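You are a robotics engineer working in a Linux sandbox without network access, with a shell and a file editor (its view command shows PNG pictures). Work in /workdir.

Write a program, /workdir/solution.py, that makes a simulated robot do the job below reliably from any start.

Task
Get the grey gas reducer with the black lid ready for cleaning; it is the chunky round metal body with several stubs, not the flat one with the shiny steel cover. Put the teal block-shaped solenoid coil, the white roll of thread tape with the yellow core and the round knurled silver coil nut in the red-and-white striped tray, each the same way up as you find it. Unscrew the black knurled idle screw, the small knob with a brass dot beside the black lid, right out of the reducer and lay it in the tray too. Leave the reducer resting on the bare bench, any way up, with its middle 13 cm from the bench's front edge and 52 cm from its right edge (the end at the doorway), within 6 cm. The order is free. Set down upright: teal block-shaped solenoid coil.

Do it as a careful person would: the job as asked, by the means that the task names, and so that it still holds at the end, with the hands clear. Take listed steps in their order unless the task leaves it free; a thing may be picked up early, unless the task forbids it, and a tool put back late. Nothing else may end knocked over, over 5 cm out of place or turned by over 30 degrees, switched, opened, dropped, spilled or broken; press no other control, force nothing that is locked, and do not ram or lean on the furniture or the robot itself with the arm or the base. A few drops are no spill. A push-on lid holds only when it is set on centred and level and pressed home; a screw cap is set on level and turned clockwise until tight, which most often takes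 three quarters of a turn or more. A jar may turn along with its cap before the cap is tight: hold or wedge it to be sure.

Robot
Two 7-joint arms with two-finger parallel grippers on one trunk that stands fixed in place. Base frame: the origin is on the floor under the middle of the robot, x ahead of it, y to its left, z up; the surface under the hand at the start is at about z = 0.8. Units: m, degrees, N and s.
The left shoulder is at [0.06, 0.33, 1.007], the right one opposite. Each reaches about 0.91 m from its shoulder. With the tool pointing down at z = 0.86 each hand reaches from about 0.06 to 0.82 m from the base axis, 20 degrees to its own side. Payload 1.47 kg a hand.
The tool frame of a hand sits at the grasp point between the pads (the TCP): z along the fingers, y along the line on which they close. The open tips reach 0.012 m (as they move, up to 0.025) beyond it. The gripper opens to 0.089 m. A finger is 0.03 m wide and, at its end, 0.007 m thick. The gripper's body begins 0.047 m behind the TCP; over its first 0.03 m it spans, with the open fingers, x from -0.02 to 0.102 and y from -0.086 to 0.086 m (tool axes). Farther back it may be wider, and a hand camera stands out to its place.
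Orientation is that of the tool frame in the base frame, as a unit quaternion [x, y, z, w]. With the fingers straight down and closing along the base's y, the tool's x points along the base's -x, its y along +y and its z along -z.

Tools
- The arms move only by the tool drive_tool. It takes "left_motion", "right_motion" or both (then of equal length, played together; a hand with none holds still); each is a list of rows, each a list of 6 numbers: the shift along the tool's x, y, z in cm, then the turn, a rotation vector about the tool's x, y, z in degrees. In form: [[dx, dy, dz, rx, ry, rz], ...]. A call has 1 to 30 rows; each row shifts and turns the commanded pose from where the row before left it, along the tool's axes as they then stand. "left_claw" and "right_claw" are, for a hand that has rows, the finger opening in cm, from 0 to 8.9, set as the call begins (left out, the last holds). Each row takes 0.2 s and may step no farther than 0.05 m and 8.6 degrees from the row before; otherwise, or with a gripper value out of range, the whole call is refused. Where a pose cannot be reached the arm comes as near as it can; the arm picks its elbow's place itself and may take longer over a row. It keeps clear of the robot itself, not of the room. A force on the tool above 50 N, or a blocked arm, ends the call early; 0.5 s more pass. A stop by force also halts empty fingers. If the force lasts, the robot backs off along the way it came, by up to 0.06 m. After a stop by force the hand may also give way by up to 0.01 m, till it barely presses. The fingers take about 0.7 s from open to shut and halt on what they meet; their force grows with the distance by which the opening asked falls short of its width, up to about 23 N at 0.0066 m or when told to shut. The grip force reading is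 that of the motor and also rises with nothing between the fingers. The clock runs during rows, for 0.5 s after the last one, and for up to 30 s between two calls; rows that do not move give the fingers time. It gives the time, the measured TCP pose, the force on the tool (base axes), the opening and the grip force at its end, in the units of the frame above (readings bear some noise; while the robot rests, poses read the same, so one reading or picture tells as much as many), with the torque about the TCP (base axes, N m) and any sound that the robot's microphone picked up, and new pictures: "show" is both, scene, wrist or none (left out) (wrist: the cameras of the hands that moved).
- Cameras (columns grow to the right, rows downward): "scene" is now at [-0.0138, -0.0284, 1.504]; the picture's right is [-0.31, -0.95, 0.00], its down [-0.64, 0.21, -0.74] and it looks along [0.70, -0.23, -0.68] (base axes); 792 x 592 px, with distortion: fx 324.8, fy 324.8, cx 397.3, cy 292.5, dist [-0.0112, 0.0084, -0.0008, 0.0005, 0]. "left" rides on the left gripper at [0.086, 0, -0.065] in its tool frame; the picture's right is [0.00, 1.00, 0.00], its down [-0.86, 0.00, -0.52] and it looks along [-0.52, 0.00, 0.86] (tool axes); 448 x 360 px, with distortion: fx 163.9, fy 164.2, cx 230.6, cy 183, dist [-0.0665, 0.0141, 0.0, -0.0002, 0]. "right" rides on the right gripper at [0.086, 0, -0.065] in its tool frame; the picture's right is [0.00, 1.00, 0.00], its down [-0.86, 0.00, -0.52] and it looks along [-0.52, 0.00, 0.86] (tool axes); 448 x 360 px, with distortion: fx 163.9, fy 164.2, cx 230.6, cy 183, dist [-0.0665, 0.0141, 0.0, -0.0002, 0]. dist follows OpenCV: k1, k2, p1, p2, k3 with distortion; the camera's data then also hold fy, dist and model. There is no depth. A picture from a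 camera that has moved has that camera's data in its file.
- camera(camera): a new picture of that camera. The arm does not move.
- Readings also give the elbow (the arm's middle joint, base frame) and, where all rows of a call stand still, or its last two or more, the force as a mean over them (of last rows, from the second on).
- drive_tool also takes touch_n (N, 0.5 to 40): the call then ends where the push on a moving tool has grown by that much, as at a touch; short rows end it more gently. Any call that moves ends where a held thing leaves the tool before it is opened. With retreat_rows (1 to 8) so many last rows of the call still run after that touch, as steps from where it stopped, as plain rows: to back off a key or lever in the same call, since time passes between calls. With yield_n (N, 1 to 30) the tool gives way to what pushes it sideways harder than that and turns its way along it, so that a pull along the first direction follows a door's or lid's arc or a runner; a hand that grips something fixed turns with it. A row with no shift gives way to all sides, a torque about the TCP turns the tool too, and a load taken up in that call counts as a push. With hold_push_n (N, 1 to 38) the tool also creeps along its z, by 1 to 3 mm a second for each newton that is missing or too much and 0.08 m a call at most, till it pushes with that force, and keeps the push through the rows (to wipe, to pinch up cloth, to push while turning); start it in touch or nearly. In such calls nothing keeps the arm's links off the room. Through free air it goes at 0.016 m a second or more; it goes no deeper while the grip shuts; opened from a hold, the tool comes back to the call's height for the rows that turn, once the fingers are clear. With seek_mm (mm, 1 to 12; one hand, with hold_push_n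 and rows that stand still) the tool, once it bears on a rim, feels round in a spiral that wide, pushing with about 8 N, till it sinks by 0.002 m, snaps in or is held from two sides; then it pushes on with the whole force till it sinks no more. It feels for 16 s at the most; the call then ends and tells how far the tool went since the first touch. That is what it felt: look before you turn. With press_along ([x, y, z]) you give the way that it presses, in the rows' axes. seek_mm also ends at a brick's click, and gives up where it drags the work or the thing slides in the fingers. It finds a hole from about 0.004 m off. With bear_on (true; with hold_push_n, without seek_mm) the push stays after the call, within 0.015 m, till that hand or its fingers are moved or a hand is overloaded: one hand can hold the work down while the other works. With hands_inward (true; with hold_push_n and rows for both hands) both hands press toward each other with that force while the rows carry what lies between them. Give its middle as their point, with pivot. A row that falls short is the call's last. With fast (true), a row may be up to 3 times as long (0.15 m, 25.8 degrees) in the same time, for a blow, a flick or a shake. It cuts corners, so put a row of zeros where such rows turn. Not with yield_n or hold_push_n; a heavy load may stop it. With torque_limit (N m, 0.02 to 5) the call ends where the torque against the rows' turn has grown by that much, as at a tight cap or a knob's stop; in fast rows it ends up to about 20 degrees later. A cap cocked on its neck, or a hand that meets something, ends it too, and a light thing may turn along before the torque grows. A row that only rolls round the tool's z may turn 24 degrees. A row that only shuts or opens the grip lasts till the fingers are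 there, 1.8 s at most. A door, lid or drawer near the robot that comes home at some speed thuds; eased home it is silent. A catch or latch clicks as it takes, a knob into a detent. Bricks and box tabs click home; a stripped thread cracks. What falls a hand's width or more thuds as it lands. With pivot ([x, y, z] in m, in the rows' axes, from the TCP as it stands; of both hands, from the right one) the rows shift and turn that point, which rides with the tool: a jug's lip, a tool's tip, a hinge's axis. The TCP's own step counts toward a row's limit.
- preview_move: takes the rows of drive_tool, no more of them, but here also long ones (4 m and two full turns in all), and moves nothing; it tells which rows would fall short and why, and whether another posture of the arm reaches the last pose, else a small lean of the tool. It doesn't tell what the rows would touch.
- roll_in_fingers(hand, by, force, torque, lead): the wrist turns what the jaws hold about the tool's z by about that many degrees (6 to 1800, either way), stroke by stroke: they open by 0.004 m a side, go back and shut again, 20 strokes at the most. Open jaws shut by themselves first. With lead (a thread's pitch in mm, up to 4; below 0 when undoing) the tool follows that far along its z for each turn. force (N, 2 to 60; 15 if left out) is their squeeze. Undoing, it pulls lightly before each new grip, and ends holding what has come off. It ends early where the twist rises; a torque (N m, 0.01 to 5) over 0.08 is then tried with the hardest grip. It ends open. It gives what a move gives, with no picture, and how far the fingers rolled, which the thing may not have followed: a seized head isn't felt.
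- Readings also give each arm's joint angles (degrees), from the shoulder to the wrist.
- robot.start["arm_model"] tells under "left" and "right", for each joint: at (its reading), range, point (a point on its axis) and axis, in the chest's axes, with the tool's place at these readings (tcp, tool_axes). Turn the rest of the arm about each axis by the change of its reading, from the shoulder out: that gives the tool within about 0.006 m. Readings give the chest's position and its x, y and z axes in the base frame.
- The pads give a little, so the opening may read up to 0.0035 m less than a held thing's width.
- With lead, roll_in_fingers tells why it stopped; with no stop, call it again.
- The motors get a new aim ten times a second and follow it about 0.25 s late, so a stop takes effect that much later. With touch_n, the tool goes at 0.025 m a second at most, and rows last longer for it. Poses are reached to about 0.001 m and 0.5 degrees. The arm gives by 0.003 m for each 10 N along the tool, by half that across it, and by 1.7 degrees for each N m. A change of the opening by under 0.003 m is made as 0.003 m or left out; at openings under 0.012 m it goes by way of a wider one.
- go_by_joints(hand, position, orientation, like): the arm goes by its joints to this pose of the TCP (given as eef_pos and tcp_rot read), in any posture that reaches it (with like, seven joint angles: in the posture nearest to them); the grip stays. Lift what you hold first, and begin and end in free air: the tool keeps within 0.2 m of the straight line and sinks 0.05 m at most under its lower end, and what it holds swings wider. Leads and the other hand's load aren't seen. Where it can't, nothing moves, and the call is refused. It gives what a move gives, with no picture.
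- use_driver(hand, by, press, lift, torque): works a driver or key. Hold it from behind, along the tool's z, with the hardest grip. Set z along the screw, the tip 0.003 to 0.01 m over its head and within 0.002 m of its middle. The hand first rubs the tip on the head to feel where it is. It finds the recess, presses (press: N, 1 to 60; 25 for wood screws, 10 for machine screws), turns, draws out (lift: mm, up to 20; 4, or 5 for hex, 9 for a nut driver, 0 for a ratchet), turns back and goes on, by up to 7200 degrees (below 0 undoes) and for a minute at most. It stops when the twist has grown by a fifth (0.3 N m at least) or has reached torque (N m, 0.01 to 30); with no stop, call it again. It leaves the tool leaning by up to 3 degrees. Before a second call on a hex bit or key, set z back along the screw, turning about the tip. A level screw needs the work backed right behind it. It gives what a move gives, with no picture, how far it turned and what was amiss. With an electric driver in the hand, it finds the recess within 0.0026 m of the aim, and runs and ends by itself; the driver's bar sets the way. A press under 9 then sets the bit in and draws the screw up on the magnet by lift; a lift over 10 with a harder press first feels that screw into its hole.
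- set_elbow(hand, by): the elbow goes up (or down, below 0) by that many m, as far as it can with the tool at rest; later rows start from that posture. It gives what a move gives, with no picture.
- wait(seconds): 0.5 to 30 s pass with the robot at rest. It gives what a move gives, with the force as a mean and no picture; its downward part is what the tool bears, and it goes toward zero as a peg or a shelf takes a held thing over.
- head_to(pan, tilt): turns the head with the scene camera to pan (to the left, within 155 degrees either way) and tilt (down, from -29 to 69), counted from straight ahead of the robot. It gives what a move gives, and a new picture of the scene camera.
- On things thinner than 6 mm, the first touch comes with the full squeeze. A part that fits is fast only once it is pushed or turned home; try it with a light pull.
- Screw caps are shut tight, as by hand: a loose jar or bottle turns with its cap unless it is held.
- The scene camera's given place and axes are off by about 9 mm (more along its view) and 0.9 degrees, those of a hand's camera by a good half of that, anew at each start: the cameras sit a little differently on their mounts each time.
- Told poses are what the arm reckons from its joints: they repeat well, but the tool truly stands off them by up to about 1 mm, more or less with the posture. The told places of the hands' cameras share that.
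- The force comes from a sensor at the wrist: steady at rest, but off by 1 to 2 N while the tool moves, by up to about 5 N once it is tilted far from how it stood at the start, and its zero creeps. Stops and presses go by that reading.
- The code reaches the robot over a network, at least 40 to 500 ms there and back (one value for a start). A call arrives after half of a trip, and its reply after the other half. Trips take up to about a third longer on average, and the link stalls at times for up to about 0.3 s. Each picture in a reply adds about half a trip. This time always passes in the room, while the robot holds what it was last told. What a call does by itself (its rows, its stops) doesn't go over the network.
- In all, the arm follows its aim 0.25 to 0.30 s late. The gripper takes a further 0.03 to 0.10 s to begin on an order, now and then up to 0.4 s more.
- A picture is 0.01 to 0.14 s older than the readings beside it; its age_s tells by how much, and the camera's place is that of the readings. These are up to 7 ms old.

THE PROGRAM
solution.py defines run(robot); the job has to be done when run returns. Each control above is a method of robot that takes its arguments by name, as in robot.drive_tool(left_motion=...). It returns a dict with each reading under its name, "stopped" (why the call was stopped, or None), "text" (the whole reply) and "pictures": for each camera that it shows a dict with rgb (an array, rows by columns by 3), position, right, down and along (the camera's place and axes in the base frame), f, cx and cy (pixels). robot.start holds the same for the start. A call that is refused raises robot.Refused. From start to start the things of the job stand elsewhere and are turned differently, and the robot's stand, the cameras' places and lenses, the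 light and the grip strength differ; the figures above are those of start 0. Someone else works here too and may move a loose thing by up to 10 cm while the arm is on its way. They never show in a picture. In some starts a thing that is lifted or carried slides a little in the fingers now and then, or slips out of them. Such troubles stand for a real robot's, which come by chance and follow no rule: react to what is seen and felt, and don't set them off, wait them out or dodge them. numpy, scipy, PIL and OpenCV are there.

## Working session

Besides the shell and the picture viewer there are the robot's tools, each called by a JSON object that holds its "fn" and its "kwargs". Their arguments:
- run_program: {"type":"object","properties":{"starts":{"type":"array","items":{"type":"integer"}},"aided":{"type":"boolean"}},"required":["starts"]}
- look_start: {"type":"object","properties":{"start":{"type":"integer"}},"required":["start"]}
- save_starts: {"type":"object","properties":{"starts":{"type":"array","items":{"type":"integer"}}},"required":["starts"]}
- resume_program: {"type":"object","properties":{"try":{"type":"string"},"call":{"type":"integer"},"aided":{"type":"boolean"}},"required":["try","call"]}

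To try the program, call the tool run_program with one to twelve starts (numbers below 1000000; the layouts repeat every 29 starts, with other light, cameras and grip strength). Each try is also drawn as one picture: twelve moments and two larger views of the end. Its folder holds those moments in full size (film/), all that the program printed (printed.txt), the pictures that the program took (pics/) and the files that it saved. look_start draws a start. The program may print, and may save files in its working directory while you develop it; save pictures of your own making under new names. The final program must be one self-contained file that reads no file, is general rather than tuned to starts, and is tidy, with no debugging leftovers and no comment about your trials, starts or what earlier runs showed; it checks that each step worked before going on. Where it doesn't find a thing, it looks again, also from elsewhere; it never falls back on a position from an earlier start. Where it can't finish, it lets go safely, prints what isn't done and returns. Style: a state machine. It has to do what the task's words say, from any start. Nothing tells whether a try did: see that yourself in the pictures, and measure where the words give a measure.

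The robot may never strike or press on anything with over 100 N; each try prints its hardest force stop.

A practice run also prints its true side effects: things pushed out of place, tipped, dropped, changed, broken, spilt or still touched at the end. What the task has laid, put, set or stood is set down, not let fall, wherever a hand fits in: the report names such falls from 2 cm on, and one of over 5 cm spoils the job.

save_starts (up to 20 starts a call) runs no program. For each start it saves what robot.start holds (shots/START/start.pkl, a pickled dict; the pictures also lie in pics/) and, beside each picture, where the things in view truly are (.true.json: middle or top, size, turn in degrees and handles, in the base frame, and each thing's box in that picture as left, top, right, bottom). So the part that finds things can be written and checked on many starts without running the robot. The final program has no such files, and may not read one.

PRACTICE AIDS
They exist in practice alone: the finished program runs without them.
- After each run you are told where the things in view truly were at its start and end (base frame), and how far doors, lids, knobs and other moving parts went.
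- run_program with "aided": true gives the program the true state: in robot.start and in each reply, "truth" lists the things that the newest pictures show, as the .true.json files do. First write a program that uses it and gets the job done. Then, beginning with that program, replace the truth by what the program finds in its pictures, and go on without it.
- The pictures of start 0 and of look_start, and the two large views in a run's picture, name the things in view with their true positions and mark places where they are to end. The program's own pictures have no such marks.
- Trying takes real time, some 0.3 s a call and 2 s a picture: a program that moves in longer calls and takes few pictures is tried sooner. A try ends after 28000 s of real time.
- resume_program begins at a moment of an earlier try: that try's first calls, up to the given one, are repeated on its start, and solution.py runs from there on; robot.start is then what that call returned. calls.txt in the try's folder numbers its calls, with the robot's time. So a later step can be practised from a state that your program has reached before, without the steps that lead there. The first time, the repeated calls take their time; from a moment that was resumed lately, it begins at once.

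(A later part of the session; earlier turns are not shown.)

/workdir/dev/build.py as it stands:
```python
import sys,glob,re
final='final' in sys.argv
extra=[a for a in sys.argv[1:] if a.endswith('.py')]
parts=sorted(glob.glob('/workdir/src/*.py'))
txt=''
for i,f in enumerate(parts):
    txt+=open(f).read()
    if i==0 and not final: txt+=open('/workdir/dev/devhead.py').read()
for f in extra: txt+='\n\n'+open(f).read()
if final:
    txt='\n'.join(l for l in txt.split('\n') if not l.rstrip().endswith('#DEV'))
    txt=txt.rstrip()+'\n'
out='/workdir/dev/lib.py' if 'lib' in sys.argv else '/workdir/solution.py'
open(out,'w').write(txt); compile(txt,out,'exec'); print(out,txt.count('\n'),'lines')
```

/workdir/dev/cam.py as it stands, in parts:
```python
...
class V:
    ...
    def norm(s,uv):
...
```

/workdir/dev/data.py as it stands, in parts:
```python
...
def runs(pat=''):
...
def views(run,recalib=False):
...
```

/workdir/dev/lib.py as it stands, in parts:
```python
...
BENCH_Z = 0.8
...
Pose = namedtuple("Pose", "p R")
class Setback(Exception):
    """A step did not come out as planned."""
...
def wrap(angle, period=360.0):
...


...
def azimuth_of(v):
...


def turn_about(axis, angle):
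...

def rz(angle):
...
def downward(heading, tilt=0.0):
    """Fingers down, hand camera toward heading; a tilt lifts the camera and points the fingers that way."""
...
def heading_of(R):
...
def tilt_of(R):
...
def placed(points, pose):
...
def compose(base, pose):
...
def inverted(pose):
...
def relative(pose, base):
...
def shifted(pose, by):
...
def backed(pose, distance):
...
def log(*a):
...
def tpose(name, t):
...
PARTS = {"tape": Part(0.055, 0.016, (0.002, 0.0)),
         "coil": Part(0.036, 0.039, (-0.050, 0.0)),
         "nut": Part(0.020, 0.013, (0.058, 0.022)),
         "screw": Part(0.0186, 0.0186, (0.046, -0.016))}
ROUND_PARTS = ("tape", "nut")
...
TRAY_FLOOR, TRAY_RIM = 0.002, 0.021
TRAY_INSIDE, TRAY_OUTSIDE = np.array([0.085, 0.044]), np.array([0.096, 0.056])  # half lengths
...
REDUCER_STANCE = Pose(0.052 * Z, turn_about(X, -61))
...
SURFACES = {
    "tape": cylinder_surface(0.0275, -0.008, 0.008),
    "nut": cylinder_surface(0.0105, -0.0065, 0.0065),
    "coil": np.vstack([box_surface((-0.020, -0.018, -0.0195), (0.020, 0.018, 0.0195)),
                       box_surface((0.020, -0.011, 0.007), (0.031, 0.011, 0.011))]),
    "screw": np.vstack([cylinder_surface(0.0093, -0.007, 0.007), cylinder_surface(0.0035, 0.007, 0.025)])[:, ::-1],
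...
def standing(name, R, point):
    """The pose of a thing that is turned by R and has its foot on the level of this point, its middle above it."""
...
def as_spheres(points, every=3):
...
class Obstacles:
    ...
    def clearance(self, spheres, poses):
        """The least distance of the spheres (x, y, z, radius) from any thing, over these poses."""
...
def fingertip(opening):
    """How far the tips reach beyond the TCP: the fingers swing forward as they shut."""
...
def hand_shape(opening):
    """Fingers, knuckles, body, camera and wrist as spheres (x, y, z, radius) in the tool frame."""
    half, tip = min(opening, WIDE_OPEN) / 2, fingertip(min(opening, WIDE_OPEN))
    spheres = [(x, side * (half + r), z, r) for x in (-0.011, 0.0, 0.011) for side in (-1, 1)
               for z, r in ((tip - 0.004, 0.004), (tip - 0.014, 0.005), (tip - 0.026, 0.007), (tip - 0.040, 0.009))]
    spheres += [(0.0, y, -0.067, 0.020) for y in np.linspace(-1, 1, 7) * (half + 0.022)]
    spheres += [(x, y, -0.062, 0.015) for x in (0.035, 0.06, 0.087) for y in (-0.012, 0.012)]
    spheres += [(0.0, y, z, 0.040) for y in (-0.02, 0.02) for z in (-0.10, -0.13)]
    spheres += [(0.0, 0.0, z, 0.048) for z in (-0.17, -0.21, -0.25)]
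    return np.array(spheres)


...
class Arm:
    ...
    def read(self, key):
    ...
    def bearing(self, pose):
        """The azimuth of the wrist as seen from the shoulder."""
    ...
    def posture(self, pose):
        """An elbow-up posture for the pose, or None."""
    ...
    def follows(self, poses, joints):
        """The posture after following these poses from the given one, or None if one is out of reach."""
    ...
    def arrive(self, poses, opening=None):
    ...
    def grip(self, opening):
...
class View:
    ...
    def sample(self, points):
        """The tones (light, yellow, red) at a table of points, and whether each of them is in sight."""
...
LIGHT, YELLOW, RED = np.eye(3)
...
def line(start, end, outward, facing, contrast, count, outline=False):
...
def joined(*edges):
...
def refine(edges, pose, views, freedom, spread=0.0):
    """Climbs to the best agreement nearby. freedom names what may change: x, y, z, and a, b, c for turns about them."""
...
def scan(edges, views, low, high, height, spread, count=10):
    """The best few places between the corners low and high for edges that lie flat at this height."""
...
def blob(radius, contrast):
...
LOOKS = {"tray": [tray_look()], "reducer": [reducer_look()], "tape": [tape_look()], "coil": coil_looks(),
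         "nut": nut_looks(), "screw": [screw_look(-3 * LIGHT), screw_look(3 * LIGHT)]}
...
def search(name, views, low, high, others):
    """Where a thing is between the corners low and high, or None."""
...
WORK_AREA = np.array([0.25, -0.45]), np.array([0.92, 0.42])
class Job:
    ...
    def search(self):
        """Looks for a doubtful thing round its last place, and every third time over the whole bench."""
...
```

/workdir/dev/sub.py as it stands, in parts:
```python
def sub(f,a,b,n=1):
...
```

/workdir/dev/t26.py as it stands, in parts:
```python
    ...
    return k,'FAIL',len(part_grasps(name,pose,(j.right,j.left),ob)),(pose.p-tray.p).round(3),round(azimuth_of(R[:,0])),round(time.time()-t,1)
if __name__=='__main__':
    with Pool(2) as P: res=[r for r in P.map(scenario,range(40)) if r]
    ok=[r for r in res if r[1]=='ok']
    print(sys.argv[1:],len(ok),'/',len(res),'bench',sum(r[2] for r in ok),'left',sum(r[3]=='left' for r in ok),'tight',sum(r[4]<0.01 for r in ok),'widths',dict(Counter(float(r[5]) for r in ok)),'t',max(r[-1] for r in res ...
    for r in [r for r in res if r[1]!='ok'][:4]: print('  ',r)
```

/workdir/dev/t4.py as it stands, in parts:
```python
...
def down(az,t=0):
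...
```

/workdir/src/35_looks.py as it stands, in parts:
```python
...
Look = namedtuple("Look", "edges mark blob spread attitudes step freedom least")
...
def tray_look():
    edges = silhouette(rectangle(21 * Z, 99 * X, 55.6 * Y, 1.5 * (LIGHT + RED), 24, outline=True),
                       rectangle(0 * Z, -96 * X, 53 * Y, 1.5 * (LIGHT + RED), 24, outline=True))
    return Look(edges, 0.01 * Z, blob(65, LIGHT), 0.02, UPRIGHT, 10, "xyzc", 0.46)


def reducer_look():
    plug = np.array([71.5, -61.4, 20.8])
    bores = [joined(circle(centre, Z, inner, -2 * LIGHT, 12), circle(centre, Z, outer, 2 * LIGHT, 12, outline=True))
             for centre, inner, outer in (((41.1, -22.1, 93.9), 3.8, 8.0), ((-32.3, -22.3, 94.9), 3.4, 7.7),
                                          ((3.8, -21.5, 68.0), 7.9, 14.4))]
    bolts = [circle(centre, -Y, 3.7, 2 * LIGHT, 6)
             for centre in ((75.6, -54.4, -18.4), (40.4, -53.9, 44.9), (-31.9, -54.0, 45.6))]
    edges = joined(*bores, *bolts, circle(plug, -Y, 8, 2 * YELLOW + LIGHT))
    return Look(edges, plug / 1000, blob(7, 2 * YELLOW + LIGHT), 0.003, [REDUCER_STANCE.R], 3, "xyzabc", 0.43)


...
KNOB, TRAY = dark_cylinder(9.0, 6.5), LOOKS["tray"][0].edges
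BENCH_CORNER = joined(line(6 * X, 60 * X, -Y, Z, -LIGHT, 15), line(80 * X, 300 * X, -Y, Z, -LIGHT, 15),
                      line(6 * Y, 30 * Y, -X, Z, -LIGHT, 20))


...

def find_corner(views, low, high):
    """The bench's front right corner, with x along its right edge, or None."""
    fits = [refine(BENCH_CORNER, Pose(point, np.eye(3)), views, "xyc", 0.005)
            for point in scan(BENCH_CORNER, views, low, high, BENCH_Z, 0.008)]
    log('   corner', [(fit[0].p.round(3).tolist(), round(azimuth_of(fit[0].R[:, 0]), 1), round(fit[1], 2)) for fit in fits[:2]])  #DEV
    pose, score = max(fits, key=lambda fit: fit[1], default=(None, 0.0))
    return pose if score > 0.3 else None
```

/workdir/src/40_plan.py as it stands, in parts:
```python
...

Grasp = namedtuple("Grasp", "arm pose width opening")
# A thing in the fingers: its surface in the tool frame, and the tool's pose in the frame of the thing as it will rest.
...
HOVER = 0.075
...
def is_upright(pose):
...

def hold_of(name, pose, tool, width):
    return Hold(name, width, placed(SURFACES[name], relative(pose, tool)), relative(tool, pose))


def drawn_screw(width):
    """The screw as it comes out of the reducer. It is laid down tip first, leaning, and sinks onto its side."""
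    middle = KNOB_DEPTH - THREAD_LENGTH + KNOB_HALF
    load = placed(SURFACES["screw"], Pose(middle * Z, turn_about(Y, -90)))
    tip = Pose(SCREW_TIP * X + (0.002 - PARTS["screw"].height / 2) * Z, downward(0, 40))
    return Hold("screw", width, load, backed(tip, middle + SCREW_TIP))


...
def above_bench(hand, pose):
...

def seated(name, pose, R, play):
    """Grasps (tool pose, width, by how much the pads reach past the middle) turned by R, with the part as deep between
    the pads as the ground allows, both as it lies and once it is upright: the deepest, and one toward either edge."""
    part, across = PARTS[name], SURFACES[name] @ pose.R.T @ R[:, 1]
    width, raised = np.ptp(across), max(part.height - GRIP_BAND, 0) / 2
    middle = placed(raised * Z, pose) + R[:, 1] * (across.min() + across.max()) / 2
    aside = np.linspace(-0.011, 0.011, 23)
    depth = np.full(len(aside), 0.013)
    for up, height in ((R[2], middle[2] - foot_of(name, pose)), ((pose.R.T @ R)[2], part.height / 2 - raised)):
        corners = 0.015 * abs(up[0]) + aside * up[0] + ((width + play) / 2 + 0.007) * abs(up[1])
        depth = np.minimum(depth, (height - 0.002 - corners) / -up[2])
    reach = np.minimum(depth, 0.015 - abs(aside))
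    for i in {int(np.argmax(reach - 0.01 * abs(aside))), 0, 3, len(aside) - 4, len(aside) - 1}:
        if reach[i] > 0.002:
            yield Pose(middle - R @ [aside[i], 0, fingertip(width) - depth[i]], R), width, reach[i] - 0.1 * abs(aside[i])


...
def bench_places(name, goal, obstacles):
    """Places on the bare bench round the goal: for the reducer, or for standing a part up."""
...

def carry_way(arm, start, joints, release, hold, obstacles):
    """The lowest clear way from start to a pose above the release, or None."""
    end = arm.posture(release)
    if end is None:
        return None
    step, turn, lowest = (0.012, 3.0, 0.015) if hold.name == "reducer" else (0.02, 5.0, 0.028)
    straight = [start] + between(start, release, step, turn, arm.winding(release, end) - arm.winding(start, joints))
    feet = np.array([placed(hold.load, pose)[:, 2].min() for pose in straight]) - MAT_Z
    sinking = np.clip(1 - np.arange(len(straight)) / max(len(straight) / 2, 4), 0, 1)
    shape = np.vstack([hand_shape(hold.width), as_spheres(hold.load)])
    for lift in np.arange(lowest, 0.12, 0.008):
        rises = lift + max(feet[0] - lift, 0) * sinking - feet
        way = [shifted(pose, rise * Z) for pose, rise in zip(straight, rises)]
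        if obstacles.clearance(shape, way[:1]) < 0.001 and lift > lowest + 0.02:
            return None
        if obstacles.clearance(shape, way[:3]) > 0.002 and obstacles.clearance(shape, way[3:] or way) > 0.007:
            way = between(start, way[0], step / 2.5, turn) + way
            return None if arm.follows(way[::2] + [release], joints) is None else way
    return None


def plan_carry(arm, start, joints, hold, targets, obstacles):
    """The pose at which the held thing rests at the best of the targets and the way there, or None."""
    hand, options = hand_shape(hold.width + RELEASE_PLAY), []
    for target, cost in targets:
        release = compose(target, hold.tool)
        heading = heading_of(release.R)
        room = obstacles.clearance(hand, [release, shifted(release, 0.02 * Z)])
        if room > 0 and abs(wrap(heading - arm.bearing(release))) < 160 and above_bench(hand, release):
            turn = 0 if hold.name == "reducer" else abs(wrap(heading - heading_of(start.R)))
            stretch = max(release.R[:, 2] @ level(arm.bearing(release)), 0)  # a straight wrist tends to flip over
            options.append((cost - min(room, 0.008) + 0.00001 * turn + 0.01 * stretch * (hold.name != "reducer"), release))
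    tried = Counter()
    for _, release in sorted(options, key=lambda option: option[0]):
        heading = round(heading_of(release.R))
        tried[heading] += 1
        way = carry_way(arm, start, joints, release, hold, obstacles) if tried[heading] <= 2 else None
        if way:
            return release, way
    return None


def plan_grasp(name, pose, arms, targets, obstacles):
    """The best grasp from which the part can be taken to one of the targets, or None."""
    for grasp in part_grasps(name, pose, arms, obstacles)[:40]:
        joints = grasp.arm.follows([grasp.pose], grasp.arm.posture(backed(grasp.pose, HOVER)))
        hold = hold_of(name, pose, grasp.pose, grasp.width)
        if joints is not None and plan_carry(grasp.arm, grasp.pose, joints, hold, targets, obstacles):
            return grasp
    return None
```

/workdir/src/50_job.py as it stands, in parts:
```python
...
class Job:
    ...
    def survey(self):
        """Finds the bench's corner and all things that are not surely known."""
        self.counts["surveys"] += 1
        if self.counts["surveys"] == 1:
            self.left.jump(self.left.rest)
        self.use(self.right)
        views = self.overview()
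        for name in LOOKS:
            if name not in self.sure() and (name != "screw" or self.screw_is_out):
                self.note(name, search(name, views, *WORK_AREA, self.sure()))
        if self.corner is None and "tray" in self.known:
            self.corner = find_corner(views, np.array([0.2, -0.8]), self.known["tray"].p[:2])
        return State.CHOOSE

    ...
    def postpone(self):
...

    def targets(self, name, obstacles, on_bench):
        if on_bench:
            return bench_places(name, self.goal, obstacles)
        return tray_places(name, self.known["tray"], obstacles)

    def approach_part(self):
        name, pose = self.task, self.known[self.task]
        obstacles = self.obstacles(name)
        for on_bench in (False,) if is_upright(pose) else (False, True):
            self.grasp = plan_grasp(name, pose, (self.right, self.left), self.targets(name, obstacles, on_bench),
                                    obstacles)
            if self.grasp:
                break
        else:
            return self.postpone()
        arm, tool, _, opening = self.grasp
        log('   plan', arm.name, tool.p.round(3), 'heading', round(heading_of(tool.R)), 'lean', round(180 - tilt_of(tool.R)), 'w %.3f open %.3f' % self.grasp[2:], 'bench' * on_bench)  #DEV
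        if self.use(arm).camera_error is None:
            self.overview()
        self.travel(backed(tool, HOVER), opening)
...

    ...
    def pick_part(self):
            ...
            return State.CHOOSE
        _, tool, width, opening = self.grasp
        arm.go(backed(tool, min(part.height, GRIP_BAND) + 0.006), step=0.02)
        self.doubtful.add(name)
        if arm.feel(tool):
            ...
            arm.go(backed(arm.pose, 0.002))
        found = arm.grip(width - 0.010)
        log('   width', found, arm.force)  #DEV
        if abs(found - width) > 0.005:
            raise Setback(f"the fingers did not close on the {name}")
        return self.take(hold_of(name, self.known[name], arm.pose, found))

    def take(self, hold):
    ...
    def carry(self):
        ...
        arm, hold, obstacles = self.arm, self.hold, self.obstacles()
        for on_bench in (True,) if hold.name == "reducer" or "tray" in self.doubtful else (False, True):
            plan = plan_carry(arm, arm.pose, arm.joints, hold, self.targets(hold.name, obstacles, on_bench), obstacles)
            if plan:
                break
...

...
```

View /workdir/dev/m.png

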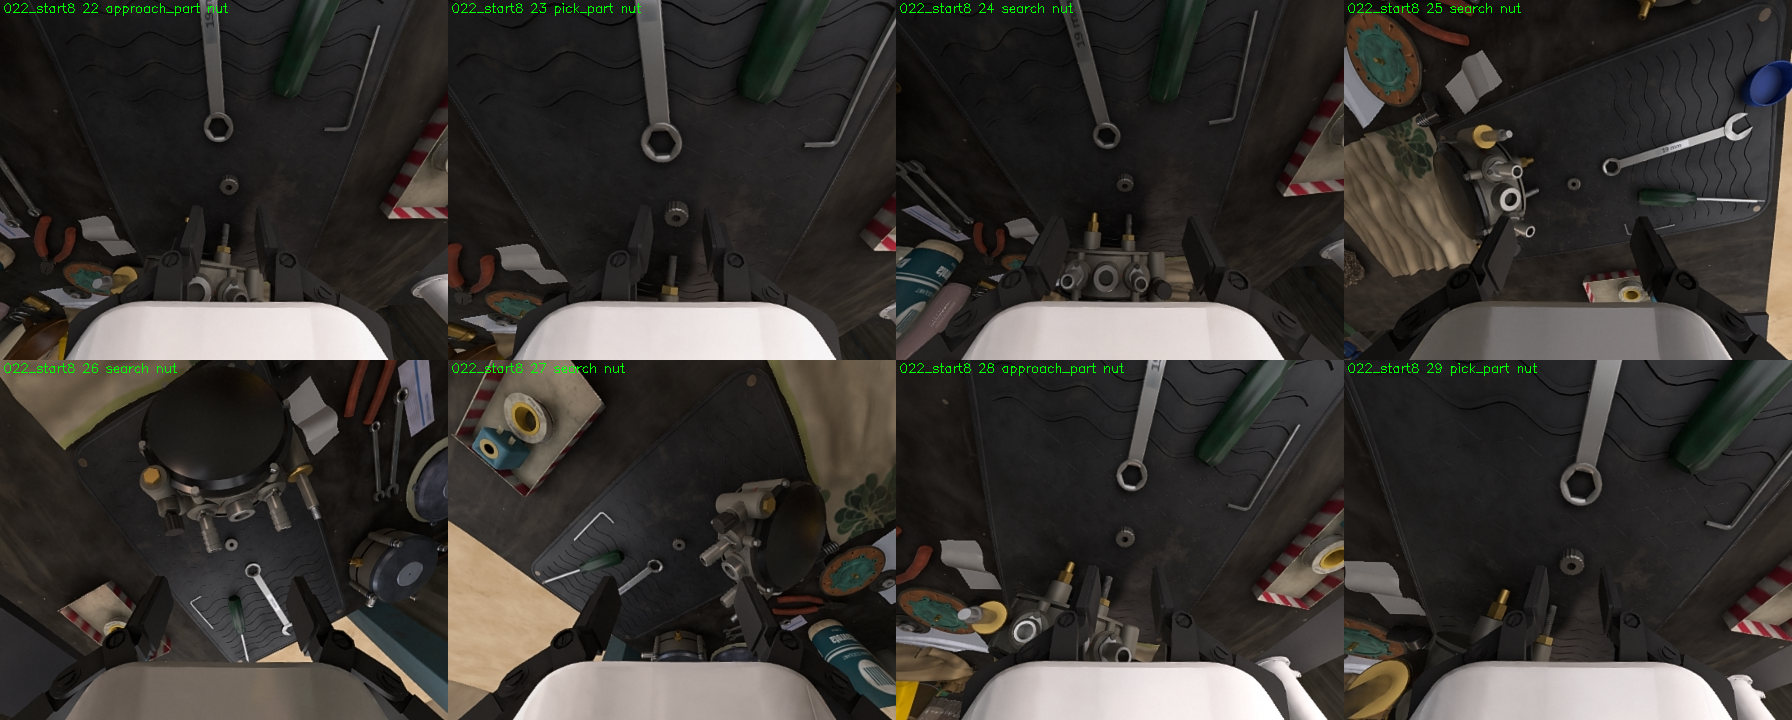

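```bash
cd /workdir/dev; python3 - <<'E'
from tr import *
recs=views('022_start8'); T=tpose('reducer',recs[23]['truth']['reducer'])
P=placed(SURFACES['reducer'],T)
for p,h in (((0.6878,-0.084,0.8432),-90),((0.6882,-0.0731,0.8468),-75)):
    tool=Pose(np.array(p),downward(h)); q=placed(P,inverted(tool)); S=hand_shape(0.041)
    d=np.linalg.norm(q[:,None]-S[:,:3],axis=-1)-S[:,3]
    i=np.argsort(d.min(1))[:3]; print(d.min(),(q[i]*1000).round(),S[d[i[0]].argmin()])
    m=(q[:,2]<-0.04)&(abs(q[:,1])<0.06)&(q[:,0]>-0.05); k=q[m]; print((k[np.argsort(k[:,2])][:400:25]*1000).round().tolist())
E
cat > t29.py <<'E'
from tr import *
import sys
lib.log=lambda *a:None; lib.dev_seen=lambda *a:None
for rad,sp in ((65,0.02),(78,0.028),(80,0.032)):
    L=LOOKS['tray'][0]._replace(blob=blob(rad,LIGHT),spread=sp); lib.LOOKS['tray']=[L]; out=[];first=[]
    for run in runs('0'):
        if run<'014' or run[:3] in('016','017','019','020','021'): continue
        vs=[r for r in views(run) if r['cam']=='right'][:8]; T=tpose('tray',vs[-1]['truth']['tray']); v=[r['v'] for r in vs]
        m=scan(L.blob,v,*WORK_AREA,0.813,L.spread); first.append(min(np.linalg.norm((a-T.p)[:2]) for a in m))
        p=search('tray',v,*WORK_AREA,{}); out.append(None if p is None else round(np.linalg.norm(p.p-T.p)*1000))
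    print(rad,sp,out,'blob err max',max(first))
E
python3 t29.py
```

```text
0.019014389621036715 [[-42. -56. -79.]
 [-40. -56. -76.]
 [-44. -57. -82.]] [ 0.   -0.02 -0.1   0.04]
[[-44.0, -60.0, -85.0]]
0.003714107009562078 [[-11. -63. -70.]
 [-14. -62. -72.]
 [ -9. -66. -69.]] [ 0.     -0.0425 -0.067   0.02  ]
[[-50.0, -3.0, -82.0], [-43.0, 0.0, -69.0], [-48.0, -43.0, -57.0]]
65 0.02 [3, 2, 1, 2, 3, 3, 3, 3, None, 3, 2, 3, 2, 2, 2, 1, 4, 2, 1, 2, None, 2, 4, 2] blob err max 0.04804164859785764
78 0.028 [3, 2, 1, 2, 3, 2, 3, 3, 3, 3, 2, 3, 2, 2, 2, 1, 4, 2, 1, 2, 3, 2, 4, 2] blob err max 0.02302346628985187
80 0.032 [3, 2, 1, 2, 3, 2, 3, 3, 3, 3, 2, 3, 2, 1, 2, 1, 4, 2, 0, 2, 3, 2, 4, 2] blob err max 0.011648175822848343
```

```bash
cd /workdir && cp -r src old/src_022 && python3 - <<'E'
import sys; sys.path.insert(0,'dev'); from sub import sub
# hand model
sub('10','''    spheres += [(0.0, y, -0.067, 0.020) for y in np.linspace(-1, 1, 7) * (half + 0.022)]
    spheres += [(x, y, -0.062, 0.015) for x in (0.035, 0.06, 0.087) for y in (-0.012, 0.012)]
    spheres += [(0.0, y, z, 0.040) for y in (-0.02, 0.02) for z in (-0.10, -0.13)]
''','''    spheres += [(0.0, y, -0.067, 0.020) for y in np.linspace(-1, 1, 7) * (half + 0.026)]
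    spheres += [(x, y, -0.062, 0.015) for x in (0.035, 0.06, 0.087) for y in (-0.012, 0.012)]
    spheres += [(x, y, -0.087, 0.012) for x in (-0.032, 0.032) for y in np.linspace(-0.05, 0.05, 6)]
    spheres += [(0.0, y, -0.125, 0.045) for y in (-0.025, 0.025)]
''')
# looks
sub('35','blob(65, LIGHT), 0.02,','blob(80, LIGHT), 0.032,')
sub('35','''    return Look(edges, plug / 1000, blob(7, 2 * YELLOW + LIGHT), 0.003, [REDUCER_STANCE.R], 3, "xyzabc", 0.43)''',
'''    rolled = [turn_about(Y, roll) @ REDUCER_STANCE.R for roll in (0, -4, 4)]  # one pin may stand on the mat
    return Look(edges, plug / 1000, blob(7, 2 * YELLOW + LIGHT), 0.003, rolled, 3, "xyzabc", 0.43)''')
sub('35','''BENCH_CORNER = joined(line(6 * X, 60 * X, -Y, Z, -LIGHT, 15), line(80 * X, 300 * X, -Y, Z, -LIGHT, 15),
                      line(6 * Y, 30 * Y, -X, Z, -LIGHT, 20))
''','''BENCH_END = line(0 * X, 300 * X, -Y, Z, -LIGHT, 40)
''')
s=open('src/35_looks.py').read(); i=s.index('def find_corner')
s=s[:i]+'''def find_corner(views, low, high):
    """The bench's front right corner, with x along its right edge, or None. That edge is dark against the floor; the
    front edge is the line square to it across which the tones change most, whichever way."""
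    fits = [refine(BENCH_END, Pose(point, np.eye(3)), views, "yc", 0.005)
            for point in scan(BENCH_END, views, low, high, BENCH_Z, 0.008)]
    end, score = max(fits, key=lambda fit: fit[1], default=(None, 0.0))
    if score < 0.3:
        return None
    inward = end.R[:, 0]
    corners = end.p + np.outer(np.arange(low[0], high[0], 0.002) - end.p[0], inward)
    lines = corners[:, None] + np.outer(np.arange(0.01, 0.6, 0.004), end.R[:, 1])
    shown = in_sight = 0.0
    for view in views:
        (inside, free_inside), (outside, free_outside) = (view.sample(lines + by * inward) for by in (0.005, -0.005))
        change = ndimage.uniform_filter1d((inside - outside) * (free_inside * free_outside)[..., None], 15, axis=1)
        shown = shown + np.tanh(np.linalg.norm(change * (2, 8, 8), axis=-1)).sum(1)
        in_sight = in_sight + (free_inside * free_outside).sum(1)
    scores = shown / (in_sight + lines.shape[1])
    log('   corner', corners[np.argmax(scores)].round(3), round(azimuth_of(inward), 1), round(score, 2), scores.max().round(2))  #DEV
    return Pose(corners[np.argmax(scores)], end.R) if scores.max() > 0.5 else None
'''
open('src/35_looks.py','w').write(s)
sub('50','find_corner(views, np.array([0.2, -0.8]), self.known["tray"].p[:2])','find_corner(views, (0.15, -0.8), self.known["tray"].p[:2] - TRAY_OUTSIDE)' )
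E
grep -n "find_corner" src/50_job.py; cat dev/sub.py
```

```text
187:            self.corner = find_corner(views, (0.15, -0.8), self.known["tray"].p[:2] - TRAY_OUTSIDE)
def sub(f,a,b,n=1):
    f='/workdir/src/'+[x for x in __import__('os').listdir('/workdir/src') if x.startswith(f)][0] if not '/' in f else f
    s=open(f).read(); assert s.count(a)>=1,(f,a); assert n==0 or s.count(a)==n,(f,a,s.count(a)); open(f,'w').write(s.replace(a,b))
```

```bash
cd /workdir && python3 - <<'E'
import sys; sys.path.insert(0,'dev'); from sub import sub
sub('50','.p[:2] - TRAY_OUTSIDE)','.p[:2] - 0.07)')
s=open('src/40_plan.py').read()
a=s.index('Grasp = namedtuple'); b=s.index('HOVER = ')
s=s[:a]+'''# attitude: how the part will be turned when it is set down, but for its heading.
Grasp = namedtuple("Grasp", "arm pose width opening attitude")
# A thing in the fingers: its surface in the tool frame, the tool's pose in the frame of the thing as it will rest,
# and, if it is only being moved to where there is room, its attitude there.
Hold = namedtuple("Hold", "name width load tool attitude", defaults=[None])
GRASP_PLAY, TIGHT_PLAY, RELEASE_PLAY, KNOB_PLAY = 0.020, 0.008, 0.007, 0.013  # the fingers' gap beyond a thing's width
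GRIP_BAND = 0.026  # a taller part is taken by so much of its top: if it slips, it falls clear and is not dragged
'''+s[b:]
open('src/40_plan.py','w').write(s)
E
sed -n 1,20p src/40_plan.py
```

```text
# ---------------------------------------------------------------- planning

# attitude: how the part will be turned when it is set down, but for its heading.
Grasp = namedtuple("Grasp", "arm pose width opening attitude")
# A thing in the fingers: its surface in the tool frame, the tool's pose in the frame of the thing as it will rest,
# and, if it is only being moved to where there is room, its attitude there.
Hold = namedtuple("Hold", "name width load tool attitude", defaults=[None])
GRASP_PLAY, TIGHT_PLAY, RELEASE_PLAY, KNOB_PLAY = 0.020, 0.008, 0.007, 0.013  # the fingers' gap beyond a thing's width
GRIP_BAND = 0.026  # a taller part is taken by so much of its top: if it slips, it falls clear and is not dragged
HOVER = 0.075
KNOB_DEPTH = 0.017  # from the TCP to the top of the knob while it is screwed in


def is_upright(pose):
    return tilt_of(pose.R) < 1


def in_tray(pose, tray):
```

```bash
cd /workdir && python3 - <<'E'
import sys; sys.path.insert(0,'dev'); from sub import sub
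s=open('src/40_plan.py').read()
a=s.index('# attitude: how'); b=s.index('HOVER = ')
s=s[:a]+'''Grasp = namedtuple("Grasp", "arm pose width opening loose")  # loose: good only for moving the part as it lies
# A thing in the fingers: its surface in the tool frame, the tool's pose in the frame of the thing as it will rest,
# and, after a loose grasp, the attitude in which it is to be set down again.
Hold = namedtuple("Hold", "name width load tool lying", defaults=[None])
GRASP_PLAY, TIGHT_PLAY, RELEASE_PLAY, KNOB_PLAY = 0.020, 0.008, 0.007, 0.013  # the fingers' gap beyond a thing's width
GRIP_BAND = 0.026  # a taller part is taken by so much of its top: if it slips, it falls clear and is not dragged
NARROW_BAND = 0.011  # or by so much, where the tray's wall is in the way
'''+s[b:]
a=s.index('def hold_of'); b=s.index('def drawn_screw')
s=s[:a]+'''def hold_of(name, pose, tool, width, loose=False):
    load = placed(SURFACES[name], relative(pose, tool))
    return Hold(name, width, load, relative(tool, pose), pose.R if loose else None)


'''+s[b:]
a=s.index('def seated'); b=s.index('def carry_way')
s=s[:a]+'''def seated(name, pose, R, up, band, play):
    """Grasps (tool pose, width, by how much the pads reach past the middle) turned by R that take a part by a band at
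    its top; up points to that top. They go as deep as the ground allows, both here and where it is set down."""
    points = SURFACES[name] @ pose.R.T
    across, heights = points @ R[:, 1], points @ up
    width = np.ptp(across)
    middle = up * (heights.max() - min(band, np.ptp(heights)) / 2) + R[:, 1] * (across.min() + across.max()) / 2
    aside = np.linspace(-0.011, 0.011, 23)
    depth = np.full(len(aside), band / 2)
    for top in (Z, up):
        slope = top @ R
        corners = 0.015 * abs(slope[0]) + aside * slope[0] + ((width + play) / 2 + 0.007) * abs(slope[1])
        depth = np.minimum(depth, (((middle - points) @ top).max() - 0.002 - corners) / -slope[2])
    reach = np.minimum(depth, 0.015 - abs(aside))
    for i in {int(np.argmax(reach - 0.01 * abs(aside))), 0, 3, len(aside) - 4, len(aside) - 1}:
        if reach[i] > 0.002:
            tool = Pose(pose.p + middle - R @ [aside[i], 0, fingertip(width) - depth[i]], R)
            yield tool, width, reach[i] - 0.1 * abs(aside[i])


def part_grasps(name, pose, loose, arms, obstacles):
    """The grasps that have room round a part, the best first."""
    axes, options = np.eye(3) if loose else pose.R, []
    bands = (GRIP_BAND, NARROW_BAND) if PARTS[name].height > GRIP_BAND else (GRIP_BAND,)
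    for heading, tilt in itertools.product(range(0, 360, 15 if loose or name in ROUND_PARTS else 90),
                                           (0, 15, 30, 45) if loose or is_upright(pose) else range(-20, 75, 10)):
        R = axes @ downward(heading, tilt)
        lean, seats = 180 - tilt_of(R), []
        for band, play in itertools.product(bands, (GRASP_PLAY, TIGHT_PLAY)) if lean < 75 else ():
            for tool, width, reach in seated(name, pose, R, axes[:, 2], band, play):
                hand = hand_shape(width + play)
                room = obstacles.clearance(hand, [backed(tool, back) for back in (0.0, 0.012, 0.025, 0.05, HOVER)])
                if room > 0.001 and above_bench(hand, tool):
                    cost = 2 * (width - play - band) - min(room, 0.025) - 2 * min(reach, 0.006)
                    seats.append((cost + 0.0002 * (abs(tilt) + lean), tool, width, play))
        for arm in arms if seats else ():
            cost, tool, width, play = min(seats, key=lambda seat: seat[0])
            twist = abs(wrap(heading_of(R) - arm.bearing(tool)))
            if twist < 160:
                cost += 0.00005 * twist + 0.012 * (arm.side > 0)
                options.append((cost, Grasp(arm, tool, width, width + play, loose)))
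    return [grasp for _, grasp in sorted(options, key=lambda option: option[0])]


def places(name, ground, wanted, limits, attitudes, obstacles, margin=0.003):
    """Poses with a margin round a thing on the level of ground, within limits of it and near wanted; each with a cost."""
    steps = np.arange(-40, 41) * max(0.004, margin / 3)
    grid = np.add(wanted, np.stack(np.meshgrid(steps, steps), -1).reshape(-1, 2))
    grid = grid[(abs(grid) <= limits).all(1)]
    body, found, points = as_spheres(SURFACES[name]), [], 0
    resting = [standing(name, ground.R @ attitude, np.zeros(3)) for attitude in attitudes]
    for offset in grid[np.argsort(np.linalg.norm(grid - wanted, axis=1))]:
        poses = [shifted(pose, placed(np.append(offset, 0), ground)) for pose in resting]
        rooms = [obstacles.clearance(body, [pose]) for pose in (poses[:1] if name in ROUND_PARTS else poses)]
        found += [(pose, 0.15 * np.linalg.norm(offset - wanted) - min(room, 0.005))
                  for pose, room in zip(poses, itertools.cycle(rooms)) if room > margin]
        points += max(rooms) > margin
        if points == 24:
            break
    return found


def tray_places(name, tray, obstacles):
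    part, turns = PARTS[name], range(0, 360, 15 if name in ROUND_PARTS else 90)
    return places(name, shifted(tray, TRAY_FLOOR * Z), part.slot, TRAY_INSIDE - part.width / 2,
                  [rz(turn) for turn in turns], obstacles)


def reducer_places(goal, obstacles):
    attitudes = [rz(turn) @ REDUCER_STANCE.R for turn in (198, 183, 213)]
    return places("reducer", goal, (0, 0), (0.025, 0.036), attitudes, obstacles)


def spare_places(name, lying, corner, obstacles):
    """Places along the front of the bench where a part has room to be taken anew, upright or lying as given."""
    attitudes = [rz(turn) @ (np.eye(3) if lying is None else lying) for turn in range(0, 360, 30)]
    strip = compose(corner, Pose(np.array([0.15, 0.33, 0.0]), np.eye(3)))
    return places(name, strip, (0.0, 0.15), (0.05, 0.26), attitudes, obstacles, 0.05)


'''+s[b:]
a=s.index('def plan_grasp')
s=s[:a]+'''def plan_grasp(name, pose, loose, arms, targets, obstacles):
    """The best grasp from which the part can be taken to one of the targets, or None."""
    for grasp in part_grasps(name, pose, loose, arms, obstacles)[:40]:
        joints = grasp.arm.follows([grasp.pose], grasp.arm.posture(backed(grasp.pose, HOVER)))
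        hold = hold_of(name, pose, grasp.pose, grasp.width)
        if joints is not None and plan_carry(grasp.arm, grasp.pose, joints, hold, targets, obstacles):
            return grasp
    return None
'''
open('src/40_plan.py','w').write(s)
sub('40','''            options.append((cost - min(room, 0.008) + 0.00001 * turn + 0.01 * stretch * (hold.name != "reducer"), release))''',
'''            awkward = 0 if hold.name == "reducer" else 0.00001 * turn + 0.01 * stretch
            options.append((cost - min(room, 0.008) + awkward, release))''')
sub('40','''            turn = 0 if hold.name == "reducer" else abs(wrap(heading - heading_of(start.R)))''','''            turn = abs(wrap(heading - heading_of(start.R)))''')

sub('50','''    def targets(self, name, obstacles, on_bench):
        if on_bench:
            return bench_places(name, self.goal, obstacles)
        return tray_places(name, self.known["tray"], obstacles)

    def approach_part(self):
        name, pose = self.task, self.known[self.task]
        obstacles = self.obstacles(name)
        for on_bench in (False,) if is_upright(pose) else (False, True):
            self.grasp = plan_grasp(name, pose, (self.right, self.left), self.targets(name, obstacles, on_bench),
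                                    obstacles)
            if self.grasp:
                break
        else:
            return self.postpone()
        arm, tool, _, opening = self.grasp
''','''    def targets(self, name, obstacles, on_bench, lying=None):
        if name == "reducer":
            return reducer_places(self.goal, obstacles)
        if on_bench:
            return spare_places(name, lying, self.corner, obstacles)
        return tray_places(name, self.known["tray"], obstacles)

    def choose_grasp(self, name):
        """A grasp for taking a part to the tray, else for standing it up on the bench, else for merely moving it."""
        pose, obstacles = self.known[name], self.obstacles(name)
        for on_bench, loose in ((False, False), (True, False), (True, True)):
            targets = self.targets(name, obstacles, on_bench, pose.R if loose else None)
            grasp = plan_grasp(name, pose, loose, (self.right, self.left), targets, obstacles)
            if grasp:
                log('   plan', grasp.arm.name, grasp.pose.p.round(3), 'heading', round(heading_of(grasp.pose.R)), 'lean', round(180 - tilt_of(grasp.pose.R)), 'w %.3f open %.3f' % grasp[2:4], 'bench' * on_bench, 'loose' * loose)  #DEV
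                return grasp
        return None

    def approach_part(self):
        self.grasp = self.choose_grasp(self.task)
        if self.grasp is None:
            return self.postpone()
        arm, tool, _, opening, _ = self.grasp
''')
s=open('src/50_job.py').read()
import re
s=re.sub(r"        log\('   plan', arm.name.*\n","",s)
open('src/50_job.py','w').write(s)
sub('50','''        _, tool, width, opening = self.grasp
''','''        _, tool, width, opening, loose = self.grasp
''')
sub('50','''        found = arm.grip(width - 0.010)''','''        found = arm.grip(part.width - 0.010)''')
sub('50','''        if abs(found - width) > 0.005:
            raise Setback(f"the fingers did not close on the {name}")
        return self.take(hold_of(name, self.known[name], arm.pose, found))''','''        if not (part.width if loose else width) - 0.005 < found < width + 0.005:
            raise Setback(f"the fingers did not close on the {name}")
        return self.take(hold_of(name, self.known[name], arm.pose, found, loose))''')
sub('50','''        for on_bench in (True,) if hold.name == "reducer" or "tray" in self.doubtful else (False, True):
            plan = plan_carry(arm, arm.pose, arm.joints, hold, self.targets(hold.name, obstacles, on_bench), obstacles)
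''','''        for_tray = hold.name in PARTS and hold.lying is None and "tray" not in self.doubtful
        for on_bench in (False, True) if for_tray else (True,):
            targets = self.targets(hold.name, obstacles, on_bench, hold.lying)
            plan = plan_carry(arm, arm.pose, arm.joints, hold, targets, obstacles)
''')
s=open('dev/t26.py').read()
a=s.index("    for on_bench in"); b=s.index("if __name__")
s=s[:a]+'''    j.known[name]=pose; LOG.clear(); g=j.choose_grasp(name)
    if g: return k,'ok',('bench' in LOG[0])+('loose' in LOG[0]),g.arm.name,round(g.opening-g.width,3),round(g.width,3),round(180-tilt_of(g.pose.R)),round(time.time()-t,1)
    return k,'FAIL',[len(part_grasps(name,pose,l,(j.right,j.left),ob)) for l in (0,1)],(pose.p-tray.p).round(3),round(azimuth_of(R[:,0])),round(time.time()-t,1)
'''+s[b:]
s=s.replace("lib.log=lambda *a:None","LOG=[]; lib.log=lambda *a:LOG.append(a)").replace("'bench',sum(r[2] for r in ok)","'tray/bench/loose',[sum(r[2]==i for r in ok) for i in range(3)]")
open('dev/t26.py','w').write(s)
E
python3 dev/build.py lib; cd dev; for a in "screw flat out" "coil side out" "coil side in" "screw flat moved" "coil flat moved" "nut flat moved"; do timeout 280 python3 t26.py $a; done
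```

```text
/workdir/dev/lib.py 1633 linesmultiprocessing.pool.RemoteTraceback: 
"""
Traceback (most recent call last):
  File "/workdir/dev/t26.py", line 21, in scenario
    if g: return k,'ok',('bench' in LOG[0])+('loose' in LOG[0]),g.arm.name,round(g.opening-g.width,3),round(g.width,3),round(180-tilt_of(g.pose.R)),round(time.time()-t,1)
                         ^^^^^^^^^^^^^^^^^
ValueError: The truth value of an array with more than one element is ambiguous. Use a.any() or a.all()
"""

The above exception was the direct cause of the following exception:

Traceback (most recent call last):
  File "/workdir/dev/t26.py", line 24, in <module>
    with Pool(2) as P: res=[r for r in P.map(scenario,range(40)) if r]
                                       ~~~~~^^^^^^^^^^^^^^^^^^^^
ValueError: The truth value of an array with more than one element is ambiguous. Use a.any() or a.all()
multiprocessing.pool.RemoteTraceback: 
"""
Traceback (most recent call last):
  File "/workdir/dev/t26.py", line 21, in scenario
    if g: return k,'ok',('bench' in LOG[0])+('loose' in LOG[0]),g.arm.name,round(g.opening-g.width,3),round(g.width,3),round(180-tilt_of(g.pose.R)),round(time.time()-t,1)
                         ^^^^^^^^^^^^^^^^^
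ValueError: The truth value of an array with more than one element is ambiguous. Use a.any() or a.all()
"""

The above exception was the direct cause of the following exception:

Traceback (most recent call last):
  File "/workdir/dev/t26.py", line 24, in <module>
    with Pool(2) as P: res=[r for r in P.map(scenario,range(40)) if r]
                                       ~~~~~^^^^^^^^^^^^^^^^^^^^
ValueError: The truth value of an array with more than one element is ambiguous. Use a.any() or a.all()
multiprocessing.pool.RemoteTraceback: 
"""
Traceback (most recent call last):
  File "/workdir/dev/t26.py", line 21, in scenario
    if g: return k,'ok',('bench' in LOG[0])+('loose' in LOG[0]),g.arm.name,round(g.opening-g.width,3),round(g.width,3),round(180-tilt_of(g.pose.R)),round(time.time()-t,1)
                         ^^^^^^^^^^^^^^^^^
ValueError: The truth value of an array with more than one element is ambiguous. Use a.any() or a.all()
"""

The above exception was the direct cause of the following exception:

Traceback (most recent call last):
  File "/workdir/dev/t26.py", line 24, in <module>
    with Pool(2) as P: res=[r for r in P.map(scenario,range(40)) if r]
                                       ~~~~~^^^^^^^^^^^^^^^^^^^^
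ValueError: The truth value of an array with more than one element is ambiguous. Use a.any() or a.all()
multiprocessing.pool.RemoteTraceback: 
"""
Traceback (most recent call last):
  File "/workdir/dev/t26.py", line 21, in scenario
    if g: return k,'ok',('bench' in LOG[0])+('loose' in LOG[0]),g.arm.name,round(g.opening-g.width,3),round(g.width,3),round(180-tilt_of(g.pose.R)),round(time.time()-t,1)
                         ^^^^^^^^^^^^^^^^^
ValueError: The truth value of an array with more than one element is ambiguous. Use a.any() or a.all()
"""

The above exception was the direct cause of the following exception:

Traceback (most recent call last):
  File "/workdir/dev/t26.py", line 24, in <module>
    with Pool(2) as P: res=[r for r in P.map(scenario,range(40)) if r]
                                       ~~~~~^^^^^^^^^^^^^^^^^^^^
ValueError: The truth value of an array with more than one element is ambiguous. Use a.any() or a.all()
multiprocessing.pool.RemoteTraceback: 
"""
Traceback (most recent call last):
  File "/workdir/dev/t26.py", line 21, in scenario
    if g: return k,'ok',('bench' in LOG[0])+('loose' in LOG[0]),g.arm.name,round(g.opening-g.width,3),round(g.width,3),round(180-tilt_of(g.pose.R)),round(time.time()-t,1)
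                         ^^^^^^^^^^^^^^^^^
ValueError: The truth value of an array with more than one element is ambiguous. Use a.any() or a.all()
"""

The above exception was the direct cause of the following exception:

Traceback (most recent call last):
  File "/workdir/dev/t26.py", line 24, in <module>
    with Pool(2) as P: res=[r for r in P.map(scenario,range(40)) if r]
                                       ~~~~~^^^^^^^^^^^^^^^^^^^^
ValueError: The truth value of an array with more than one element is ambiguous. Use a.any() or a.all()
multiprocessing.pool.RemoteTraceback: 
"""
Traceback (most recent call last):
  File "/workdir/dev/t26.py", line 21, in scenario
    if g: return k,'ok',('bench' in LOG[0])+('loose' in LOG[0]),g.arm.name,round(g.opening-g.width,3),round(g.width,3),round(180-tilt_of(g.pose.R)),round(time.time()-t,1)
                         ^^^^^^^^^^^^^^^^^
ValueError: The truth value of an array with more than one element is ambiguous. Use a.any() or a.all()
"""

The above exception was the direct cause of the following exception:

Traceback (most recent call last):
  File "/workdir/dev/t26.py", line 24, in <module>
    with Pool(2) as P: res=[r for r in P.map(scenario,range(40)) if r]
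                                       ~~~~~^^^^^^^^^^^^^^^^^^^^
ValueError: The truth value of an array with more than one element is ambiguous. Use a.any() or a.all()
```

```bash
cd /workdir/dev; sed -i "s/LOG.append(a)/LOG.append(str(a))/" t26.py; for a in "screw flat out" "coil side out" "coil side in" "screw flat moved" "coil flat moved" "nut flat moved"; do timeout 280 python3 t26.py $a 2>&1 | tail -6; done
```

```text
['screw', 'flat', 'out'] 40 / 40 tray/bench/loose [30, 2, 8] left 0 tight 6 widths {0.019: 20, 0.032: 13, 0.027: 1, 0.022: 1, 0.034: 3, 0.028: 1, 0.029: 1} t 2.6
['coil', 'side', 'out'] 40 / 40 tray/bench/loose [30, 2, 8] left 2 tight 1 widths {0.051: 15, 0.042: 2, 0.036: 17, 0.043: 2, 0.04: 1, 0.045: 1, 0.059: 1, 0.041: 1} t 6.9
['coil', 'side', 'in'] 25 / 25 tray/bench/loose [11, 0, 14] left 0 tight 3 widths {0.042: 6, 0.036: 8, 0.039: 2, 0.051: 3, 0.04: 1, 0.038: 2, 0.041: 2, 0.037: 1} t 7.1
['screw', 'flat', 'moved'] 26 / 40 tray/bench/loose [21, 3, 2] left 8 tight 2 widths {0.023: 1, 0.019: 19, 0.032: 6} t 7.7
   (0, 'FAIL', [2, 6], array([0.449, 0.186, 0.014]), -131, 1.7)
   (1, 'FAIL', [5, 36], array([0.403, 0.255, 0.014]), -176, 2.1)
   (4, 'FAIL', [0, 4], array([0.452, 0.133, 0.014]), -20, 1.5)
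   (16, 'FAIL', [2, 22], array([0.431, 0.225, 0.014]), -156, 1.9)
['coil', 'flat', 'moved'] 35 / 37 tray/bench/loose [35, 0, 0] left 0 tight 0 widths {0.036: 34, 0.051: 1} t 13.0
   (10, 'FAIL', [2, 12], array([0.242, 0.136, 0.024]), -16, 13.0)
   (21, 'FAIL', [2, 4], array([0.257, 0.107, 0.024]), -79, 10.3)
['nut', 'flat', 'moved'] 40 / 40 tray/bench/loose [40, 0, 0] left 0 tight 0 widths {0.021: 40} t 1.3
```

```bash
cd /workdir; cat dev/e20.py; python3 - <<'E'
import sys; sys.path.insert(0,'dev'); from sub import sub
sub('05','''Part = namedtuple("Part", "width height slot")  # slot: its place in the tray, along and across
PARTS = {"tape": Part(0.055, 0.016, (0.002, 0.0)),
         "coil": Part(0.036, 0.039, (-0.050, 0.0)),
         "nut": Part(0.020, 0.013, (0.058, 0.022)),
         "screw": Part(0.0186, 0.0186, (0.046, -0.016))}''','''# A part's step is the angle between the ways in which it can be gripped, its slot the place in the tray meant for it.
Part = namedtuple("Part", "width height step slot")
PARTS = {"tape": Part(0.055, 0.016, 15, (0.002, 0.0)),
         "coil": Part(0.036, 0.039, 180, (-0.050, 0.0)),
         "nut": Part(0.020, 0.013, 15, (0.058, 0.022)),
         "screw": Part(0.0186, 0.0186, 90, (0.046, -0.016))}''')
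sub('40','range(0, 360, 15 if loose or name in ROUND_PARTS else 90),','range(0, 360, 15 if loose else PARTS[name].step),')
sub('40','range(0, 360, 15 if name in ROUND_PARTS else 90)','range(0, 360, min(PARTS[name].step, 90))')
E
cat > dev/e21.py <<'E'
# practice: let go of each part once, near the tray's wall
import random as _random
_dropped = set()
def dev_carry(job, way):
    name = job.hold.name
    if name in _dropped or name not in DROP or job.hold.lying is not None:
        return
    _dropped.add(name)
    rng = _random.Random(hash((round(float(job.link.robot.start['right_eef_pos'][0]), 4), len(_dropped), SEED)))
    want = 0.053 + rng.uniform(*DROP[name])
    tray = job.known['tray']
    for i, pose in enumerate(way):
        c = relative(Pose(placed(job.hold.load, pose).mean(0), pose.R), tray).p
        if abs(c[1]) < want and abs(c[0]) < 0.13:
            break
    last = way[i]; d = want - abs(c[1])
    part = way[:i] + [shifted(last, d * X)]
    log('   INJECT', name, round(want - 0.053, 3))
    job.arm.arrive(part)
    job.arm.grip(job.hold.width + 0.012)
    job.arm.grip(job.hold.width - 0.010)
    job.link.reading['stopped'] = 'the held thing left the tool'
    raise Setback('injected drop')
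DROP = {'tape': (-0.025, 0.02), 'coil': (-0.016, 0.016), 'nut': (0.006, 0.02), 'screw': (0.0, 0.02)}
SEED = 1
E
python3 dev/build.py dev/e21.py; cat dev/build.py
```

```text
def run(robot):
    robot = Spy(robot, quiet=True)
    link = Link(robot); arm = Arm(link, 'right'); width = 0.0186
    arm.grip(width + KNOB_PLAY)
    for n in range(63, 67):
        rest = arm.force
        arm.rows([[0, 0, 0, 0, 0, 20]] * 3)
        arm.rows([STILL] * 2 + [[0, 0, 0, 0, 0, -20]] * 3, width - 0.009)
        out = []
        for k in range(5):
            arm.rows([[0, 0, -0.2, 0, 0, 0]] + [STILL] * 4)
            out.append(str(((arm.force - rest) @ arm.pose.R).round(1)))
        print(n, *out, arm.opening)
        if n < 66:
            arm.rows([[0, 0, 0.25, 0, 0, 0]] * 4)
            arm.grip(width + KNOB_PLAY)
/workdir/solution.py 1661 lines
import sys,glob,re
final='final' in sys.argv
extra=[a for a in sys.argv[1:] if a.endswith('.py')]
parts=sorted(glob.glob('/workdir/src/*.py'))
txt=''
for i,f in enumerate(parts):
    txt+=open(f).read()
    if i==0 and not final: txt+=open('/workdir/dev/devhead.py').read()
for f in extra: txt+='\n\n'+open(f).read()
if final:
    txt='\n'.join(l for l in txt.split('\n') if not l.rstrip().endswith('#DEV'))
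    txt=txt.rstrip()+'\n'
out='/workdir/dev/lib.py' if 'lib' in sys.argv else '/workdir/solution.py'
open(out,'w').write(txt); compile(txt,out,'exec'); print(out,txt.count('\n'),'lines')
```

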